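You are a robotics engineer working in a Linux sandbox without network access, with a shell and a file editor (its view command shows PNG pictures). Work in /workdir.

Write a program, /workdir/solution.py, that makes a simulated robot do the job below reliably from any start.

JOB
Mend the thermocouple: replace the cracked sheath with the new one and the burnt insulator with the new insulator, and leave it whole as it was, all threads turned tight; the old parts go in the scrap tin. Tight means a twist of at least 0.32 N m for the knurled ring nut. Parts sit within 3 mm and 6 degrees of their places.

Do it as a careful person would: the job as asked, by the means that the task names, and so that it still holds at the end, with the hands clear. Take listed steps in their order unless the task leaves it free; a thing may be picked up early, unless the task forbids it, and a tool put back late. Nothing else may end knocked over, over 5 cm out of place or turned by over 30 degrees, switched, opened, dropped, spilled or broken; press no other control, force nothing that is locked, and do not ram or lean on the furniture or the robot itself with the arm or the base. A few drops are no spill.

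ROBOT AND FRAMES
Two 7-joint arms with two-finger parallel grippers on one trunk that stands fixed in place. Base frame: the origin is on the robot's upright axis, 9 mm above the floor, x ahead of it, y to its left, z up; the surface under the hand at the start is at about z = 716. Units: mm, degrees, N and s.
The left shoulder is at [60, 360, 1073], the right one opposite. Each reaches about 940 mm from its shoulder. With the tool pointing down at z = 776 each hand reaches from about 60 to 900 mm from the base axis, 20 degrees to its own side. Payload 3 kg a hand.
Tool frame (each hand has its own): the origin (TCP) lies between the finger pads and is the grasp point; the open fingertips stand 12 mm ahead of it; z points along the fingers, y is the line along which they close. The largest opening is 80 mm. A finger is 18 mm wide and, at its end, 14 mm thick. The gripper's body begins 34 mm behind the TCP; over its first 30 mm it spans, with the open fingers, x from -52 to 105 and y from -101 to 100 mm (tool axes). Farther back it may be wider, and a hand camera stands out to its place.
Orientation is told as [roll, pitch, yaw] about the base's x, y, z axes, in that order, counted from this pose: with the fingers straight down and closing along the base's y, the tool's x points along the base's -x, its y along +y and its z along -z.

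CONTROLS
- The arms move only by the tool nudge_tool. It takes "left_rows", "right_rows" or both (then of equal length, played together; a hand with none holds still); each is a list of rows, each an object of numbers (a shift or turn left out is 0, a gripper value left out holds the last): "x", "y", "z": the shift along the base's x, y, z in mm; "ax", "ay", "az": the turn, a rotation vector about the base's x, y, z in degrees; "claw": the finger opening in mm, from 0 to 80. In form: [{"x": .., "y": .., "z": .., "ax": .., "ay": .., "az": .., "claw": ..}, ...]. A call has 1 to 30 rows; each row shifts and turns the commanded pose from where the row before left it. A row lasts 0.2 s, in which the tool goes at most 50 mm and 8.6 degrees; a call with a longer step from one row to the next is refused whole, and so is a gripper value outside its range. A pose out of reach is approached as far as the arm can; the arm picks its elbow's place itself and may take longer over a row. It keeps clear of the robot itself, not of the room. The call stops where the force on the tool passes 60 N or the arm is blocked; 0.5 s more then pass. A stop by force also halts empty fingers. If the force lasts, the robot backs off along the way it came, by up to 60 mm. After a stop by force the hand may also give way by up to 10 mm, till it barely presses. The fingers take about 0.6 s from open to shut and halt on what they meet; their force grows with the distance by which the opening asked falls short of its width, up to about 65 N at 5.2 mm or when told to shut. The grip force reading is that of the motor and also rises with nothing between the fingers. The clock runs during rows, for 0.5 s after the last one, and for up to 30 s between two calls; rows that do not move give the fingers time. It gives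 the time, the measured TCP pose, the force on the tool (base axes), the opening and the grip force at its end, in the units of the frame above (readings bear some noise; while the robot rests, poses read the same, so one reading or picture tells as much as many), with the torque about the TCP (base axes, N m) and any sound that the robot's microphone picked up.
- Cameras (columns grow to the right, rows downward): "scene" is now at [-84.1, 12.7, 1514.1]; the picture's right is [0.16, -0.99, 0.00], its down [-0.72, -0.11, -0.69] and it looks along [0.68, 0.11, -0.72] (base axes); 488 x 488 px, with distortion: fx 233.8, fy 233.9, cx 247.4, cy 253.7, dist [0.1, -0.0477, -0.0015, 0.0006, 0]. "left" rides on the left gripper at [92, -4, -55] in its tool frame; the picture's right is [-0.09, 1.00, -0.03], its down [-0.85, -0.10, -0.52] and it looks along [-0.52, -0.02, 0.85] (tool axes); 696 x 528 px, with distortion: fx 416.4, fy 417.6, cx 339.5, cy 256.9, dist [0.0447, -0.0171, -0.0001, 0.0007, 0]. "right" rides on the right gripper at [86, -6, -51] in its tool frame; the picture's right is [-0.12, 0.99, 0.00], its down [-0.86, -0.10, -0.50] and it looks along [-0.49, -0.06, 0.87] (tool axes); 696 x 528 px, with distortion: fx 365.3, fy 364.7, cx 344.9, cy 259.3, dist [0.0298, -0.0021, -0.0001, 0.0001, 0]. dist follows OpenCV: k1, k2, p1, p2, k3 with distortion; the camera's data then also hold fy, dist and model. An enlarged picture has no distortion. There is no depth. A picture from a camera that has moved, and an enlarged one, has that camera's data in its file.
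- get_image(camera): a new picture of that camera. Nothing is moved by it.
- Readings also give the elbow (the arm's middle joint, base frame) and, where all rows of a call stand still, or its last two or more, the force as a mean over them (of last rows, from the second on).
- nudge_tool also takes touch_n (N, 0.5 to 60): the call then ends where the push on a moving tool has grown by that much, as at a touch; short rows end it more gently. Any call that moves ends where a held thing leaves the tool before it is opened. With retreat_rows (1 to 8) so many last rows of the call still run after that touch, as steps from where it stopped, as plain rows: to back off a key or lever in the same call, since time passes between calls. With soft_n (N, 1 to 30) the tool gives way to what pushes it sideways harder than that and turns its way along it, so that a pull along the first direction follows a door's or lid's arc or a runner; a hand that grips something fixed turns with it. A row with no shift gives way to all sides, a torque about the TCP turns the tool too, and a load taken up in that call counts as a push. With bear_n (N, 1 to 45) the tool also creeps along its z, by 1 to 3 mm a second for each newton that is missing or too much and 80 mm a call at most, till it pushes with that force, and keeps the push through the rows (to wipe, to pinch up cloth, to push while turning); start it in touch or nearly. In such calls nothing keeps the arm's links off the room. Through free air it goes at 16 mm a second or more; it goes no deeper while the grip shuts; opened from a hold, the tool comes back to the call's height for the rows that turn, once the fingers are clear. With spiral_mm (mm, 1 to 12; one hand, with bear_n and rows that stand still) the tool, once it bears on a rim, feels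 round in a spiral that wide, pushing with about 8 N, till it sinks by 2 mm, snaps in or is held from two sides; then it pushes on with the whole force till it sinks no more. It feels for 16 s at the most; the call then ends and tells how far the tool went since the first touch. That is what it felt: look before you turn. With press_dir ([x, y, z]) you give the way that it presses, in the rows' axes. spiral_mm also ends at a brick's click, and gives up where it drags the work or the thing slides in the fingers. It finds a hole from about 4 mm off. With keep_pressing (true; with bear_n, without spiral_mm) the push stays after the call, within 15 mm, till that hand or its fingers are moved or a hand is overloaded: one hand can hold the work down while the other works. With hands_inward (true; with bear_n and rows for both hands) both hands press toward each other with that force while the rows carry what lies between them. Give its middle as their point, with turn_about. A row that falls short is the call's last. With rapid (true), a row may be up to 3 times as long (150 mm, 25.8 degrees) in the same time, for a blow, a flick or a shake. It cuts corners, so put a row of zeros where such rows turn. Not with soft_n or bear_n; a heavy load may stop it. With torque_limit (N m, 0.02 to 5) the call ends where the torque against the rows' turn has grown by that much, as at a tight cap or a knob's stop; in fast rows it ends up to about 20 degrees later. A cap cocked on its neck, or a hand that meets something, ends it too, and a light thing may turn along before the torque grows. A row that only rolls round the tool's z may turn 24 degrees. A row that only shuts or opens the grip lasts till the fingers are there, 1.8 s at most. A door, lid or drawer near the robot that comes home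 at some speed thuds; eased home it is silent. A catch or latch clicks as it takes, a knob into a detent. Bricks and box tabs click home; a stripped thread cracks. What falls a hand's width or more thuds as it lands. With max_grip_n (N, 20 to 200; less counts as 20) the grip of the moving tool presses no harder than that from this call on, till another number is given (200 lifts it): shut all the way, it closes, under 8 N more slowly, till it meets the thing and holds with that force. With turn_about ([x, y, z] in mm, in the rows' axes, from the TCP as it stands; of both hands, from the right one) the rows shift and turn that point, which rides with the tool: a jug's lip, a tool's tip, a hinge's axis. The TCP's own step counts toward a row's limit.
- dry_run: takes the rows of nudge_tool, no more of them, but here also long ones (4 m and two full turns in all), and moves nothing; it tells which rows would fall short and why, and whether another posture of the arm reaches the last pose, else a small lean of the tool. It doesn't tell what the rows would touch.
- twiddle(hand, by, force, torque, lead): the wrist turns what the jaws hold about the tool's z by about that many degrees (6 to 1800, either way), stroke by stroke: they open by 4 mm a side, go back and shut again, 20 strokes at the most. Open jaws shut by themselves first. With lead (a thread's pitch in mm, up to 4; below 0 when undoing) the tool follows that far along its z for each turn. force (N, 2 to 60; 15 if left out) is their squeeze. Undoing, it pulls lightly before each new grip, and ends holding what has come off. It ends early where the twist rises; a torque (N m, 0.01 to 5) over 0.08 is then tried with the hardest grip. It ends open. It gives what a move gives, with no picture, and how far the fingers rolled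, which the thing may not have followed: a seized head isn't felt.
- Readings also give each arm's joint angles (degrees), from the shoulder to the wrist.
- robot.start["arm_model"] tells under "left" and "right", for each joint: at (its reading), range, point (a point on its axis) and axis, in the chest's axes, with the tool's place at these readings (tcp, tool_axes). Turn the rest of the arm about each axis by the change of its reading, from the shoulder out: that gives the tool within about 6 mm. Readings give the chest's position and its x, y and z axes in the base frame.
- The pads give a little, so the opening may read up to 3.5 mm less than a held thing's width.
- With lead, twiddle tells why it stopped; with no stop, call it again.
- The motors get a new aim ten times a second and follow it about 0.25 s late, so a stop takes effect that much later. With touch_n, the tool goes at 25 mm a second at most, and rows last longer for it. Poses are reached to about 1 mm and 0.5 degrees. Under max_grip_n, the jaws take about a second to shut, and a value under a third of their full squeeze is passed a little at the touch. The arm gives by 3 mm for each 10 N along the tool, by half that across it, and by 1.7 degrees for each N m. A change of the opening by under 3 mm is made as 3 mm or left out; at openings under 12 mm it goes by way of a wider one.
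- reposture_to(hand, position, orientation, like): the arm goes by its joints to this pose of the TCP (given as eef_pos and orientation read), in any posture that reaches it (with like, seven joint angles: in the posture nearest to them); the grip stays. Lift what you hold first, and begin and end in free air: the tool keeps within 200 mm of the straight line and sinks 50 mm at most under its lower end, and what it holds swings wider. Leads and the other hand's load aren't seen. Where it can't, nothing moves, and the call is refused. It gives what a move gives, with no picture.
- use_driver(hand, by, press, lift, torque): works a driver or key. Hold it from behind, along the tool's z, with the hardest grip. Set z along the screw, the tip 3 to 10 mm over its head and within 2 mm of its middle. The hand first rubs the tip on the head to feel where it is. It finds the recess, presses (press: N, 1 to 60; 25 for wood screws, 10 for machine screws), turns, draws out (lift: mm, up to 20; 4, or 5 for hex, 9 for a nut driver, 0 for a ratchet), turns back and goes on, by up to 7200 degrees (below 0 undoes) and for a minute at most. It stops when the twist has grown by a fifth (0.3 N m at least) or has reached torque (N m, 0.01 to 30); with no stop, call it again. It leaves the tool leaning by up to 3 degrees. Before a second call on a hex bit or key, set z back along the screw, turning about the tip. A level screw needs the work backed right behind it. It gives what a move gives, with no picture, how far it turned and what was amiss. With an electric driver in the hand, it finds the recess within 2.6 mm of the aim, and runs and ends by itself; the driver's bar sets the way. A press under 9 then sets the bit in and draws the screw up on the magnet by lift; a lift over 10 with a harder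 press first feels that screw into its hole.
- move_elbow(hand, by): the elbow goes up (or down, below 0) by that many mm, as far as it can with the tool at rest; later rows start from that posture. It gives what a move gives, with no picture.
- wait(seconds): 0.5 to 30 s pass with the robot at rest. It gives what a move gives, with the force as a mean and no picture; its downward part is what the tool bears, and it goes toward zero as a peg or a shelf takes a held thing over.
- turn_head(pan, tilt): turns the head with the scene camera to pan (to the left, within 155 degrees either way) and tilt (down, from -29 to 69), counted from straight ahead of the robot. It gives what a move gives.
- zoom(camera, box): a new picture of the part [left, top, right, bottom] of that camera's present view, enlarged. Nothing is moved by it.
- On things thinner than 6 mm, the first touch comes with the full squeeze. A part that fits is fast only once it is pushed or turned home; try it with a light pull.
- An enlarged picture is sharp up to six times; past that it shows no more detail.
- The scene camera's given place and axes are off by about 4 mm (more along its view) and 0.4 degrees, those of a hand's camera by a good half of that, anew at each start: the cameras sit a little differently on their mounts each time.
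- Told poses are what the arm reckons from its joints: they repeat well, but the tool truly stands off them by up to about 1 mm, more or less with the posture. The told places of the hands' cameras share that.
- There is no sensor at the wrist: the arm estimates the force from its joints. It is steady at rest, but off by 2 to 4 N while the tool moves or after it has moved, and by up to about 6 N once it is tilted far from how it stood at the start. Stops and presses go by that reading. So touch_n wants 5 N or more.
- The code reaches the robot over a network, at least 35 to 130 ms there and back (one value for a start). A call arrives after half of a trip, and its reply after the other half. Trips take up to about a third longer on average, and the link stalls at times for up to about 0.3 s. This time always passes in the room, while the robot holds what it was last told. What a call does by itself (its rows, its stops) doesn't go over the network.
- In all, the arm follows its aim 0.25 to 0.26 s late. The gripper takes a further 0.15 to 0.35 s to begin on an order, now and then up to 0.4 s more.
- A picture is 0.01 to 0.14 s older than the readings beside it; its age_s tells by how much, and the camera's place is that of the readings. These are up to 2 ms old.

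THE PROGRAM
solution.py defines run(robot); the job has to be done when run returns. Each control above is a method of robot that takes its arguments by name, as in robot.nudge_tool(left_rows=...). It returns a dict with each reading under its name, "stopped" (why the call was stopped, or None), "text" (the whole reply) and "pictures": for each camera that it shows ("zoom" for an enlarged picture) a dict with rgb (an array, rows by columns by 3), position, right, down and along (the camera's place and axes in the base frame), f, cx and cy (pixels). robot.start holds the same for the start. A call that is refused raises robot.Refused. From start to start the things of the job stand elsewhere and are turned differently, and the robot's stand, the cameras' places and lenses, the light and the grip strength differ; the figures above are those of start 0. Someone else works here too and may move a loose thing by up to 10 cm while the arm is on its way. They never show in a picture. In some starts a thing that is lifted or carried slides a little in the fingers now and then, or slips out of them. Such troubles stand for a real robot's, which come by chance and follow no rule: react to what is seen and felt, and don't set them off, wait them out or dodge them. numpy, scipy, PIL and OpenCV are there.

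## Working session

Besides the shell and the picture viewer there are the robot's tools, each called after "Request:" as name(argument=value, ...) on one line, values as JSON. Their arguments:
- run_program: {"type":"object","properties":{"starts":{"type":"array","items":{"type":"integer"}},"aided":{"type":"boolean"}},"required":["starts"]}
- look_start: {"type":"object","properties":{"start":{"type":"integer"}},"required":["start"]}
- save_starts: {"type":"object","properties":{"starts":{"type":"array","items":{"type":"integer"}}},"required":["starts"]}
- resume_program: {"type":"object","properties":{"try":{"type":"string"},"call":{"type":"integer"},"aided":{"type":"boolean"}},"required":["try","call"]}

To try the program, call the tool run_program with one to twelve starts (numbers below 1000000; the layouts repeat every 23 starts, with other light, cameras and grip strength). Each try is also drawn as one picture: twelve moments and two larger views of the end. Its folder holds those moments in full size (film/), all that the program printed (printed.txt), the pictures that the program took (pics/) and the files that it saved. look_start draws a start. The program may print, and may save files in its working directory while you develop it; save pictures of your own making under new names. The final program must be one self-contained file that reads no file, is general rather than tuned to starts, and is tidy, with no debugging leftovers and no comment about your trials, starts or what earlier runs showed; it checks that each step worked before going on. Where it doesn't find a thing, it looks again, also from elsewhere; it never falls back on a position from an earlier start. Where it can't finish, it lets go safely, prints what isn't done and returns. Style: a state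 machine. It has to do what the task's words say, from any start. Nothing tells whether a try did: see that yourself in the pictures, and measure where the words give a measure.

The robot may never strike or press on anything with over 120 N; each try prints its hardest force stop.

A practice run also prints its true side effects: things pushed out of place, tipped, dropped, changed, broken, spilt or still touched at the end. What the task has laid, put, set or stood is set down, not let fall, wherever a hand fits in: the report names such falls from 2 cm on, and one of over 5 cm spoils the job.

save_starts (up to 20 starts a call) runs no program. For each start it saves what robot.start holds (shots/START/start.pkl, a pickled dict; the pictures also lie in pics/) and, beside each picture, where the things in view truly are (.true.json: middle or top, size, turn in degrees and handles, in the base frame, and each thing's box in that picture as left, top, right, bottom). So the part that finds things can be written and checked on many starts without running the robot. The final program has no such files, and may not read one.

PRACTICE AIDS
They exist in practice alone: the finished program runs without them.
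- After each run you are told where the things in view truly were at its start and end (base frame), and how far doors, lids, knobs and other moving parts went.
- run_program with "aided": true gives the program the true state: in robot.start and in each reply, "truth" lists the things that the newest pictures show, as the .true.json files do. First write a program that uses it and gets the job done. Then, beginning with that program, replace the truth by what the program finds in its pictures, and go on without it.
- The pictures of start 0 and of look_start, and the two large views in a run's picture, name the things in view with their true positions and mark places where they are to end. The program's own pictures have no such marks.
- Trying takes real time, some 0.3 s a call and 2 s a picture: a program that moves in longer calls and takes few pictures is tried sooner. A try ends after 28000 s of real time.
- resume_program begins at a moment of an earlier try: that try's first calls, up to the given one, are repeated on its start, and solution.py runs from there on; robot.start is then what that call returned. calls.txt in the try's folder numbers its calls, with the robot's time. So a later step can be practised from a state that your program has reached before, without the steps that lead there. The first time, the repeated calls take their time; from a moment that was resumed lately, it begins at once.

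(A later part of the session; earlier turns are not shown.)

Request:
run_program(starts=[5,28,19,42,0,9,11], aided=true)

```text
start 5: the program ran to its end; ended at 304 s after 151 calls; force stops 0; side effects: none; picture: runs/023_start5/film.png
truly, at the start (base frame, mm): insulator middle [817.0, 322.0, 744.0], turned -42.0 degrees; sheath middle [675.0, 481.0, 746.0], turned 17.0 degrees; knurled ring nut middle [739.0, 354.0, 792.0], turned -86.0 degrees; cracked sheath middle [739.0, 354.0, 838.0], turned -86.0 degrees; scrap tin top [703.0, 70.0, 736.0], turned -68.0 degrees
truly, at the end (base frame, mm): insulator middle [817.0, 322.0, 744.0], turned -42.0 degrees; sheath middle [570.0, 497.0, 746.0], turned 52.0 degrees; knurled ring nut middle [739.0, 354.0, 792.0], turned -86.0 degrees; cracked sheath middle [739.0, 354.0, 838.0], turned -86.0 degrees; scrap tin top [703.0, 70.0, 736.0], turned -68.0 degrees
DONE 0

start 28: the program ran to its end; ended at 846 s after 417 calls; force stops 0; side effects: none; picture: runs/023_start28/film.png
truly, at the start (base frame, mm): insulator middle [817.0, 322.0, 744.0], turned -42.0 degrees; sheath middle [643.0, 495.0, 746.0], turned 55.0 degrees; knurled ring nut middle [739.0, 354.0, 792.0], turned -86.0 degrees; cracked sheath middle [739.0, 354.0, 838.0], turned -86.0 degrees; scrap tin top [703.0, 71.0, 736.0], turned -68.0 degrees; scrap tin middle [703.0, 71.0, 747.0], turned -68.0 degrees
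truly, at the end (base frame, mm): insulator middle [593.0, 321.0, 744.0], turned 14.0 degrees; sheath middle [560.0, 480.0, 746.0], turned -117.0 degrees; knurled ring nut middle [739.0, 354.0, 792.0], turned -86.0 degrees; cracked sheath middle [739.0, 354.0, 838.0], turned -86.0 degrees; scrap tin top [703.0, 71.0, 736.0], turned -68.0 degrees
DONE 1

start 19: the program ran to its end; ended at 119 s after 58 calls; force stops 0; side effects: none; picture: runs/023_start19/film.png
truly, at the start (base frame, mm): insulator middle [848.0, -92.0, 732.0], turned -107.0 degrees; sheath middle [622.0, 147.0, 783.0], turned -10.0 degrees; knurled ring nut middle [770.0, -86.0, 782.0], turned -91.0 degrees; cracked sheath middle [770.0, -86.0, 826.0], turned -91.0 degrees; scrap tin top [785.0, -359.0, 729.0], turned -144.0 degrees; peg board middle [636.0, 103.0, 740.0], turned -104.0 degrees
truly, at the end (base frame, mm): insulator middle [848.0, -92.0, 732.0], turned -107.0 degrees; sheath middle [622.0, 147.0, 783.0], turned -10.0 degrees; knurled ring nut middle [770.0, -86.0, 782.0], turned -91.0 degrees; cracked sheath middle [770.0, -86.0, 826.0], turned -91.0 degrees; scrap tin top [785.0, -359.0, 729.0], turned -144.0 degrees
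DONE 0

start 42: the program ran to its end; ended at 304 s after 153 calls; force stops 0; side effects: none; picture: runs/023_start42/film.png
truly, at the start (base frame, mm): insulator middle [850.0, -98.0, 732.0], turned -106.0 degrees; sheath middle [622.0, 147.0, 783.0], turned -10.0 degrees; knurled ring nut middle [770.0, -85.0, 782.0], turned -91.0 degrees; cracked sheath middle [770.0, -85.0, 826.0], turned -91.0 degrees; scrap tin top [785.0, -359.0, 729.0], turned -144.0 degrees; peg board middle [636.0, 103.0, 740.0], turned -104.0 degrees
truly, at the end (base frame, mm): insulator middle [643.0, -80.0, 732.0], turned -90.0 degrees; sheath middle [622.0, 147.0, 783.0], turned -10.0 degrees; knurled ring nut middle [770.0, -85.0, 782.0], turned -91.0 degrees; cracked sheath middle [770.0, -85.0, 826.0], turned -91.0 degrees; scrap tin top [785.0, -359.0, 729.0], turned -144.0 degrees
DONE 0

start 0: the program ran to its end; ended at 213 s after 113 calls; force stops 0; side effects: none; picture: runs/023_start0/film.png
truly, at the start (base frame, mm): insulator middle [591.0, 337.0, 741.0], turned 83.0 degrees; sheath middle [854.0, 221.0, 760.0], turned 12.0 degrees; knurled ring nut middle [787.0, 62.0, 772.0], turned -83.0 degrees; cracked sheath middle [787.0, 62.0, 816.0], turned -83.0 degrees; scrap tin top [711.0, -139.0, 720.0], turned -92.0 degrees; peg board middle [628.0, 281.0, 731.0], turned -100.0 degrees; scrap tin middle [711.0, -139.0, 733.0], turned -92.0 degrees
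truly, at the end (base frame, mm): insulator middle [636.0, 50.0, 728.0], turned -120.0 degrees; sheath middle [854.0, 221.0, 760.0], turned 12.0 degrees; knurled ring nut middle [787.0, 62.0, 772.0], turned -83.0 degrees; cracked sheath middle [787.0, 62.0, 816.0], turned -83.0 degrees; scrap tin top [711.0, -139.0, 720.0], turned -92.0 degrees
DONE 0

start 9: the program ran to its end; ended at 202 s after 111 calls; force stops 0; side effects: none; picture: runs/023_start9/film.png
truly, at the start (base frame, mm): insulator middle [832.0, 186.0, 733.0], turned -54.0 degrees; sheath middle [647.0, 190.0, 765.0], turned 87.0 degrees; knurled ring nut middle [766.0, 7.0, 777.0], turned -90.0 degrees; cracked sheath middle [766.0, 7.0, 820.0], turned -90.0 degrees; scrap tin top [671.0, -180.0, 726.0], turned -35.0 degrees; peg board middle [702.0, 300.0, 737.0], turned -124.0 degrees; scrap tin middle [671.0, -180.0, 739.0], turned -35.0 degrees
truly, at the end (base frame, mm): insulator middle [614.0, 17.0, 733.0], turned -7.0 degrees; sheath middle [647.0, 190.0, 765.0], turned 87.0 degrees; knurled ring nut middle [766.0, 7.0, 777.0], turned -90.0 degrees; cracked sheath middle [766.0, 7.0, 820.0], turned -90.0 degrees; scrap tin top [671.0, -180.0, 726.0], turned -35.0 degrees
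DONE 0

start 11: the program ran to its end; ended at 212 s after 112 calls; force stops 0; side effects: none; picture: runs/023_start11/film.png
truly, at the start (base frame, mm): insulator middle [699.0, 245.0, 730.0], turned 105.0 degrees; sheath middle [683.0, 187.0, 763.0], turned -1.0 degrees; knurled ring nut middle [750.0, 70.0, 775.0], turned -92.0 degrees; cracked sheath middle [750.0, 70.0, 819.0], turned -92.0 degrees; scrap tin top [814.0, -193.0, 723.0], turned -57.0 degrees; scrap tin middle [814.0, -193.0, 736.0], turned -57.0 degrees; peg board middle [743.0, 365.0, 734.0], turned -87.0 degrees
truly, at the end (base frame, mm): insulator middle [639.0, 66.0, 730.0], turned -134.0 degrees; sheath middle [683.0, 187.0, 763.0], turned -1.0 degrees; knurled ring nut middle [750.0, 70.0, 775.0], turned -92.0 degrees; cracked sheath middle [750.0, 70.0, 819.0], turned -92.0 degrees; scrap tin top [814.0, -193.0, 723.0], turned -57.0 degrees
DONE 0
```

```bash
cd /workdir && for s in 5 28 42 0; do echo "--- $s"; grep -E "SHOVE|take\(|NOTED|Setback|sight_loose|==" runs/023_start$s/log.txt | sed 's/  */ /g; s/ F\[.*//; s/ S(.*//; s/<[a-z ]* [A-Z]*>//; s/ m\[.*//; s/sight_loose(.*) ->/seen/; s/take() -> None//' | tr '\n' '|' | cut -c1-2300; echo; done
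```

```text
--- 5
== SURVEY #0 t=0 cpu=1|== FIND_PARTS #39 t=80 cpu=10| #41 seen None B([688.5 435.6 748.7] tilt 92.5@108)| #43 seen None B([816.7 321.7 731.7] tilt 0.0@0)|== CLEAR_WAY #43 t=100 cpu=18| #45 seen None B([816.7 321.7 731.7] tilt 0.0@0)|SHOVE new insulator 0 27 -20 Leg(inf None None None -> None True)| #47 seen None B([816.7 321.7 731.7] tilt 0.0@0)|SHOVE new insulator 0 -27 -13 Leg(inf None None None -> None True)| #49 seen None B([816.7 321.7 731.7] tilt 0.0@0)|SHOVE new insulator 0 27 28 Leg(inf None None None -> None True)| #51 seen None B([816.7 321.7 731.8] tilt 0.0@0)|SHOVE new insulator 0 -27 -28 Leg(inf None None None -> None True)| #53 seen None B([816.7 321.7 731.7] tilt 0.0@0)| #55 seen None B([688.7 435.7 748.9] tilt 92.5@108)|SHOVE new sheath 45 0 13 Leg(14.4 left (105, 70, (0, 0, -2))| #60  gap 31.9|NOTED B([534.2 451.5 748.7] tilt 92.5@45)| #71 seen None B([543.4 458.3 748.4] tilt 92.5@42)|SHOVE new sheath -45 0 -20 Leg(20.0 left (72, 12, (0, 0, -2))| #78 take() -> RAISED gap 74.2|Setback the jaws missed the new sheath|== RECOVER #78 t=160 cpu=22| #105 seen RAISED B([543.4 458.3 748.4] tilt 92.5@42)|Setback the new sheath is not where it was|== RECOVER #105 t=216 cpu=28| #129 seen None B([488.6 545.6 747.4] tilt 92.5@4)| #132 seen None B([488.4 545.8 747.7] tilt 92.5@4)|SHOVE new sheath -45 0 0 Leg(16.4 left (92, 12, (0, 0, -2))| #137  gap 24.1|NOTED B([551.4 526. 747.1] tilt 92.5@-45)| #148 seen None B([531.9 527.3 748.7] tilt 92.5@-39)|

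--- 28
== SURVEY #0 t=0 cpu=0|== FIND_PARTS #38 t=74 cpu=10| #40 seen None B([680.5 468.2 749.1] tilt 92.5@145)| #42 seen None B([816.9 322.3 732.8] tilt 0.0@0)|== CLEAR_WAY #42 t=96 cpu=18| #44 seen None B([816.6 322.1 732.3] tilt 0.0@0)|SHOVE new insulator 0 27 -20 Leg(inf None None None -> None True)| #46 seen None B([816.5 322.2 732.6] tilt 0.0@0)|SHOVE new insulator 0 -27 -13 Leg(12.1 left (-13, 10, (0, 0, -1))| #51  gap 14.4|NOTED B([624.1 318.7 732.6] tilt 0.0@0)| #62 seen None B([624.2 319.2 732.7] tilt 0.0@0)|SHOVE new insulator 0 27 28 Leg(9.5 left (28, 10, (0, 0, -1))| #67  gap 14.7|NOTED B([629.8 323.3 732.7] tilt 0.0@0)| #78 seen None B([630. 324.7 732.6] tilt 0.0@0)|SHOVE new insulator 0 -27 -28 Leg(10.0 left (-28, 10, (0, 0, -1))| #84  gap 14.4|NOTED B([591.9 323.3 732.6] tilt 0.0@0)| #97 seen None B([591.6 321.2 732.7] tilt 0.0@0)| #100 seen None B([680.6 468. 749. ] tilt 92.5@145)|SHOVE new sheath 45 0 13 Leg(14.2 left (105, 12, (0, 0, -2))| #106  gap 27.0|NOTED B([551. 410.8 748.7] tilt 92.5@45)| #119 seen RAISED B([551. 410.8 748.7] tilt 92.5@45)|Setback the new sheath is not where it was|== RECOVER #119 t=226 cpu=23| #142 seen None B([523.5 429.3 749. ] tilt 92.5@23)| #144 seen None B([523.2 429.3 749.6] tilt 92.5@23)|SHOVE new sheath 30 0 28 Leg(13.5 left (120, 12, (0, 0, -2))| #149  gap 25.2|NOTED B([538.2 427.7 749.5] tilt 92.5@30)| #163 seen None B([528.2 432.8 749.9] tilt 92.5@23)|SHOVE new sheath -45 0 0 Leg(16.7 left (92, 12, (0, 0, -2))| #171  gap 28.2|NOTED B([551.4 525.7 749.9] tilt 92.5@-45)| #186 seen RAISED B([551.4 525.7 749.9] tilt 92.5@-45)|Setback while making room for the hand round the nut: the new sheath is not where it was|== RECOVER #186 t=373 cpu=35| #207 seen None B([509.3 491.3 749.3] tilt 92.5@-24)|== CLEAR_WAY #207 t=420 cpu=44|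 #209 seen None B([591.9 321.2 732.7] tilt 0.0@0)|SHOVE new insulator 0 27 -20 Leg(10.1 left (-20, 10, (0, 0, -1))| #215  gap 14.4|NOTED B([624.2 365.5 732.6] tilt 0.0@0)| #226 seen None B([624.4 365.9 732.6] tilt 0.0@0)|SHOVE new insulator 0 -27 -13 Leg(9.8 left (-13, 10, (0, 0, -1))| #231  gap 14.4|NOTED B([586.9 328.6 732.4] tilt 0.0@0)| #243 seen None B([587.4 326. 732.5] tilt 0.0@0)|SHOVE new insulator 0 27 28 Leg(9.4 left (28, 10, (0, 0, -1))| #248  gap 15.0|NOTED B([587.6 328.9 732.6] tilt 

--- 42
== SURVEY #0 t=0 cpu=1|== FIND_PARTS #36 t=64 cpu=9| #39 seen None B([620.9 147. 739.2] tilt 0.0@0)| #42 seen None B([ 861.1 -102.6 733. ] tilt 90.0@164)|== CLEAR_WAY #42 t=102 cpu=20| #44 seen None B([ 861.2 -102.9 733.3] tilt 90.0@164)|SHOVE new insulator None 21 -13 Leg(12.5 right (77, 11.7, (0, 0, -3.8))| #49  gap 13.5|NOTED B([659.9 -95.3 733.4] tilt 90.0@-160)| #60 seen None B([661.8 -94.3 732.9] tilt 90.0@-160)|SHOVE new insulator 70 21 -20 Leg(10.6 right (70, 11.7, (0, 0, -4.5))| #66  gap 23.5|NOTED B([625.5 -59.8 732.9] tilt 90.0@-110)| #78 seen None B([634. -72.2 732.8] tilt 90.0@169)|SHOVE new insulator -50 0 13 Leg(6.5 right (103, 11.7, (0, 0, -3.8))| #83  gap 24.5|NOTED B([649.8 -87.6 732.9] tilt 90.0@130)| #94 seen None B([630.9 -78.9 732.8] tilt 90.0@-0)|SHOVE new insulator 90 -21 -13 Leg(11.1 left (77, 11.7, (0, 0, -3.8))| #102  gap 22.8|NOTED B([621.3 -92. 732.6] tilt 90.0@90)| #114 seen None B([608.3 -80.3 732.6] tilt 90.0@0)|SHOVE new insulator 0 21 28 Leg(10.8 left (118, 11.7, (0, 0, -5.3))| #121  gap 13.5|NOTED B([ 630.2 -101. 732.3] tilt 90.0@0)| #133 seen None B([ 630.7 -101.1 732.5] tilt 90.0@0)|SHOVE new insulator 60 0 0 Leg(6.9 right (90, 11.7, (0, 0, -2.5))| #139  gap 25.0|NOTED B([648.1 -70.2 732.6] tilt 90.0@-120)| #150 seen None B([629.9 -79.8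 732.6] tilt 90.0@0)|

--- 0
== SURVEY #0 t=0 cpu=0|== FIND_PARTS #36 t=69 cpu=10| #38 seen None B([852.1 220.5 718.3] tilt 0.0@0)| #40 seen None B([589.3 336.9 731.2] tilt 0.0@0)|== CLEAR_WAY #40 t=92 cpu=21| #42 seen None B([589.5 336.5 731.2] tilt 0.0@0)|SHOVE new insulator 0 27 -20 Leg(11.3 left (-20, 10, (0, 0, -1))| #48  gap 13.2|NOTED B([651.8 88.4 718.3] tilt 0.0@0)| #59 seen None B([651.1 88.9 717.8] tilt 0.0@0)|SHOVE new insulator 0 -27 -13 Leg(9.4 left (-13, 10, (0, 0, -1))| #64  gap 13.4|NOTED B([645. 38.5 717.7] tilt 0.0@0)| #75 seen None B([646.8 37.3 717.8] tilt 0.0@0)|SHOVE new insulator 0 27 28 Leg(9.5 left (28, 10, (0, 0, -1))| #80  gap 13.2|NOTED B([635. 49. 717.8] tilt 0.0@0)| #91 seen None B([633.6 50.3 717.9] tilt 0.0@0)|SHOVE new insulator 0 -27 -28 Leg(10.0 left (-28, 10, (0, 0, -1))| #97  gap 13.6|NOTED B([634.6 48.5 717.9] tilt 0.0@0)| #109 seen None B([634.4 49.7 718.1] tilt 0.0@0)|
```

```bash
cd /workdir && wc -l src/*.py && cat src/7_planner.py
```

```text
    76 src/1_geometry.py
   229 src/2_arm.py
   153 src/3_camera.py
   303 src/4_shapes.py
   322 src/5_survey.py
   184 src/6_bench.py
   269 src/7_planner.py
   388 src/8_worker.py
   287 src/9_job.py
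  2211 total


# ----------------------------------------------------------------------------- planning

HEADINGS = np.arange(0.0, 360, 15)
JAW_ROOM = 14.0  # how much wider than a part the jaws open
HEADROOM = 122.0  # no loose thing is taller, wherever it may have got to
LIFT = 105.0  # how far a hand must be able to rise from any grip
ROCK = 8.0  # a part that is let go on its rim, tilted by this much, rocks flat by itself


@dataclass(frozen=True)
class Grip:
    """A way to hold a part. To get it out of a corner, the jaws may shove it as they shut."""
    lean: float  # the hand's lean when the part is upright
    depth: float  # of the gripped point, under the part's top
    offset: tuple = (0.0, 0.0, 0.0)  # from that point to the pads, in tool axes
    cost: float = 0.0
    skew: float = 0.0  # how far the jaws turn a lying part
    sweep: float = 0.0  # how far they shift it

    @property
    def shoves(self):
        return bool(self.skew or self.sweep)

    def opening(self, body):
        """How wide the jaws are as they come down round a part."""
        return min(grip_width(body, self) + JAW_ROOM + 2 * abs(self.sweep), 80.0)


@dataclass(frozen=True, eq=False)
class Stance:
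    """A pose of a hand with the arm's posture for it, and the body that it is meant for."""
    cost: float
    pad: np.ndarray = None
    tool: np.ndarray = None
    q: np.ndarray = None
    body: Body = None


@dataclass(frozen=True, eq=False)
class Leg:
    """One move of a part by one hand."""
    cost: float
    hand: Hand = None
    grip: Grip = None
    take: Stance = None
    put: Stance = None
    is_last: bool = True


NUT_GRIP = Grip(50, 5.5)  # slanted so that the sheath passes between the palm and the camera
HOLDS = {  # depth, offset and cost of the other grips
    NUT: [(6, (0, 0, 0), 1.0), (13, (0, 0, 0), 1.5)],
    SHEATH: [(13, (0, 0, 0), 0.0), (15, (0, 0, -4), 0.5), (32, (0, 0, -3), 1.0),
             (50, (0, 0, -3), 1.5), (66, (0, 0, -3), 2.5)],
    INSULATOR: [(6, (0, 0, 0), 0.0), (10, (0, 0, -5), 0.8), (10, (0, 0, -6.5), 1.5),
                (5, (4.5, 0, 0), 1.6), (5, (-4.5, 0, 0), 1.6)]}
LEANS = (0, -15, 15, 22, 30, 42, 52, 60, 72, 82, 92, 105, 120, 135, 150, 180, -50, -70, -90, -110)


@functools.cache
def grips_for(shape, best_lean=0.0):
    """The ways to hold a part, the plainest first."""
    grips = [Grip(lean, depth, offset, cost + abs(lean - best_lean) / 50)
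             for lean in LEANS for depth, offset, cost in HOLDS[shape]]
    for lean in (0, 13, -13, 20, -20, 28, -28):
        if shape is SHEATH:
            grips += [Grip(92 + lean, depth, (0, 0, -2), 9 + abs(skew) / 10, skew)
                      for depth in (12, 70) for skew in (-45, -30, -15, 15, 30, 45)]
        elif shape is INSULATOR:
            grips += [Grip(lean, 10, (0, 0, -1), 9.0, 0, sweep) for sweep in (-27, 27)]
            grips += [Grip(90 + lean, 11.7, (0, 0, -2.5 - abs(lean) / 10), 6 + abs(sweep) / 6,
                           skew, sweep)
                      for skew in range(-80, 91, 10) for sweep in (-21, 0, 21) if skew or sweep]
    grips = [grip for grip in grips if fits_in_hand(shape, grip)]
    return [NUT_GRIP] * (shape is NUT) + sorted(grips, key=lambda grip: grip.cost)


def fits_in_hand(shape, grip):
    """Whether a part, even a large one, is clear of the palm in that grip."""
    skin = 1.1 * (shape.skin() - shape.height * UP) + grip.depth * UP
    skin = skin @ attitude(0, grip.lean) - grip.offset
    return not any(((skin > np.subtract(low, 3)) & (skin < np.add(high, 3))).all(axis=1).any()
                   for low, high in HAND_BOXES)


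def grip_width(body, grip=NUT_GRIP):
    """How wide a part is between the jaws, at the most."""
    width = 2 * GRIPPED_RADIUS[body.shapes[0]] * body.size[0]
    return min(np.hypot(width, body.height), 60) if grip.skew else width


def grip_poses(body, grip):
    """The poses of a hand that holds a body in a grip, each with the body as it counts then."""
    ends, headings = [body], HEADINGS
    if 5 < body.tilt < 175:
        headings = bearing(body.axes[:, 2]) + np.array([0.0, 180.0])
    if body.shapes[0] is INSULATOR and body.tilt > 45:
        ends.append(body.changed(np.pad(180 * UP, 3)))
    if grip.shoves and (grip.lean > 45) != (45 < body.tilt < 135):
        return
    for end in ends:
        axis = end.axes[:, 2]
        leans = wrap(grip.lean - np.degrees(np.arctan2(level(headings) @ axis, axis[2])))
        for tool in attitude(headings, leans)[(leans > -36) & (leans < 95)]:
            pad = end.foot + (end.height - grip.depth) * axis + tool @ grip.offset
            skewed = turn(grip.skew * UP) @ tool if grip.skew else tool
            pose = pad + grip.sweep * skewed[:, 1], skewed
            yield *pose, end.carried((pad, tool), pose)


def cheapest(options):
    return min(options, key=lambda option: option.cost)


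class Planner:
    """Chooses hands, grips and viewpoints for one part, with the bench as it is now."""

    def __init__(self, bench, hands, part=None):
        self.bench, self.hands, self.part = bench, hands, part
        self.relief = Relief(bench, part)
        self._stances = {}

    def arm_cost(self, hand, pads, tools, q, lift):
        """How awkward postures are, also once the hand has risen, and how low the wrist is."""
        risen, reached = hand.chain.solve(pads + lift * UP, tools, q)
        clear = (self.relief.depths(hand.chain.wrist_skin(q), 11) < 0).all(axis=1)
        strain = np.maximum(hand.chain.strain(q), hand.chain.strain(risen))
        return np.where(reached & clear, strain, np.inf)

    def best(self, hand, pads, tools, costs, lift):
        """The index, cost and posture of the best of some poses, counting the arm's part."""
        best = 0, np.inf, None
        for some in np.split(np.argsort(costs), range(48, len(costs), 48)):
            some = some[costs[some] < best[1] - 0.3]
            if not len(some):
                break
            q, strain = hand.chain.postures(pads[some], tools[some])
            total = costs[some] + np.abs(q - hand.posture()).max(axis=1) / 300 \
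                + np.maximum(strain, self.arm_cost(hand, pads[some], tools[some], q, lift))
            if total.min() < best[1]:
                best = some[total.argmin()], total.min(), q[total.argmin()]
        return best

    def stance(self, hand, bodies, grip):
        """The best way for a hand to hold any one of some bodies in a grip."""
        key = hand, bodies, grip
        if key not in self._stances:
            self._stances[key] = Stance(np.inf)
            poses = [pose for body in bodies for pose in grip_poses(body, grip)
                     if hand.chain.may_reach(*pose[:2])]
            if poses:
                pads, tools, ends = map(np.array, zip(*poses))
                body = bodies[0]
                sunk = pick(self.relief.ground, cells(body.middle)) - body.skin()[:, 2].min()
                skin = hand_points(grip_width(body), grip.opening(body))
                skin = placed(skin, pads + np.clip(sunk, 0, 4) * UP, tools)
                k, cost, q = self.best(hand, pads, tools, self.relief.crowding(skin), LIFT)
                self._stances[key] = Stance(cost, pads[k], tools[k], q, ends[k])
        return self._stances[key]

    def leg(self, source, goals, grips, hands):
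        """The best single move from a body to any one of the goals."""
        best = Leg(np.inf)
        for grip, hand in itertools.product(grips, hands):
            cost = grip.cost + (0.6 if hand.is_parked else 0.0)
            if cost + 1.0 < best.cost:
                take = self.stance(hand, (source,), grip)
                if cost + take.cost < best.cost:
                    put = self.stance(hand, tuple(goals), grip)
                    best = cheapest([best, Leg(cost + take.cost + put.cost, hand, grip, take, put)])
        return best

    def next_leg(self, goals, last_grips=None, last_hands=None):
        """The move that brings the part to a goal, or to a place where it is gripped anew."""
        grips, stopovers = grips_for(self.part.shape), list(self.stopovers())
        plain = [grip for grip in grips if not grip.shoves]

        @functools.cache
        def first_leg(source, most_tilt):
            best = self.leg(source, goals, last_grips or plain, last_hands or self.hands)
            may_shove = source is self.part.body and self.part.where is not Where.MOUNTED
            for tried, (stop, poses) in enumerate(stopovers):
                if best.cost > 10 + tried / 2 and stop.tilt < most_tilt:
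                    leg = self.leg(source, poses, grips if may_shove else plain, self.hands)
                    if leg.cost + 4 < best.cost:
                        cost = leg.cost + 4 + first_leg(stop, stop.tilt - 45).cost
                        best = cheapest([best, replace(leg, cost=cost, is_last=False)])
            return best

        leg = first_leg(self.part.body, self.part.body.tilt + 45)
        if not np.isfinite(leg.cost):
            raise Setback(f"no hand has a way to move the {self.part.name}")
        return leg

    def stopovers(self):
        """Ways for the part to rest on free spots, each with the poses to let go of it in."""
        spots, side = self.bench.free_spots(self.part, 6), ON_ITS_SIDE[self.part.shape]
        for body in spots:
            yield body, (body,)
        for body in spots[:3]:
            yield body, tuple(resting(body, heading, ROCK, body.foot) for heading in HEADINGS)
        for body, heading in itertools.product(spots, range(0, 360, 60)):
            tilts = (side, side + ROCK) if self.part.shape is NUT else (side,)
            poses = tuple(resting(body, heading, tilt, body.foot) for tilt in tilts)
            yield poses[0], poses
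        for body in spots[:2] * (self.part.shape is not INSULATOR):
            body = resting(body, 0, 180, body.foot)
            yield body, (body,)

    def viewpoint(self, hand, point, distance, like=None, unlike=()):
        """A stance to look at a point from, in an attitude like one or unlike some others."""
        tools = attitude(HEADINGS[:, None], np.array([-15, 5, 30, 50])).reshape(-1, 3, 3)
        costs = np.zeros(len(tools))
        if len(unlike):
            apart = [np.linalg.norm(tools - other, axis=1).mean(axis=1) for other in unlike]
            costs = 8 - 4 * np.min(apart, axis=0)
        elif like is not None:
            tools = np.vstack([tools, [like]])
            costs = np.sqrt(np.linalg.norm(turn_between(tools, like), axis=1) / 10)
        farther = np.repeat([0, 35, 90], len(tools))
        tools, costs = np.vstack([tools] * 3), np.tile(costs, 3) + farther / 50
        pads = hand.camera.standpoint(point, tools, distance + farther)
        costs += 5 * self.relief.crowding(placed(hand.skin(), pads, tools))
        costs += 6 * self.relief.screens(point, pads + tools @ hand.camera.place)
        k, cost, q = self.best(hand, pads, tools, costs, 30)
        return Stance(cost, pads[k], tools[k], q)

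    def route(self, hand, pad, tool, q):
        """Poses that lead a hand, evenly in its joints and over all things, to above a pose."""
        q = hand.chain.solve(pad[None], tool[None], q[None])[0][0]
        count = int(np.abs(q - hand.posture()).max()) + 2
        postures = np.linspace(hand.posture(), q, count)
        pads, tools, _, _ = hand.chain.forward(postures)
        pads += np.linspace(hand.aim[0] - pads[0], pad - pads[-1], count)
        tools[0], tools[-1] = hand.aim[1], tool
        skin = np.hstack([placed(hand.skin(), pads, tools), hand.chain.wrist_skin(postures)])
        cruise = (pads[:, 2] + self.relief.depths(skin, 24).max(axis=1)).max()
        if np.linalg.norm((pads[-1] - pads[0])[:2]) > 70:
            hanging = (pads[:, 2] - skin[..., 2].min(axis=1)).max()
            cruise = max(cruise, self.bench.floor + HEADROOM + hanging)
        pads[:, 2] = np.maximum(pads[:, 2], cruise)
        shifts = np.linalg.norm(np.diff(pads, axis=0), axis=1)
        turns = np.linalg.norm(turn_between(tools[:-1], tools[1:]), axis=1)
        rows = np.cumsum(np.maximum(shifts / 32, turns / 6.5))
        kept = [0, 0, *np.flatnonzero(np.diff(np.floor(rows))) + 1, -1, -1]
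        return list(zip(pads[kept], tools[kept]))

    def stroke(self, nut):
        """The best arc for turning the nut: a leg from its clockwise end, and its length."""
        width, starts, arcs = grip_width(nut), np.arange(0.0, 360, 5), []
        pads = np.tile(nut.foot + (nut.height - NUT_GRIP.depth) * UP, (len(starts), 1))
        tools = attitude(starts, NUT_GRIP.lean)
        crowding = self.relief.crowding(placed(hand_points(width + JAW_ROOM), pads, tools))
        for hand in self.hands:
            first, worst = hand.chain.postures(pads, tools)
            q = first
            for steps in range(21):
                turned = np.roll(tools, -steps, axis=0)
                q, reached = hand.chain.solve(pads, turned, q)
                cost = 2 * self.arm_cost(hand, pads, turned, q, LIFT) + np.roll(crowding, -steps)
                worst = np.maximum(worst, np.where(reached & (q[:, 5] > 17), cost, np.inf))
                k = worst.argmin()
                if steps >= 7:
                    ends = (Stance(0, pads[k], tool[k], posture[k], nut)
                            for tool, posture in ((tools, first), (turned, q)))
                    arcs.append(Leg(worst[k] + 20 / steps, hand, NUT_GRIP, *ends))
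        return cheapest(arcs)
```

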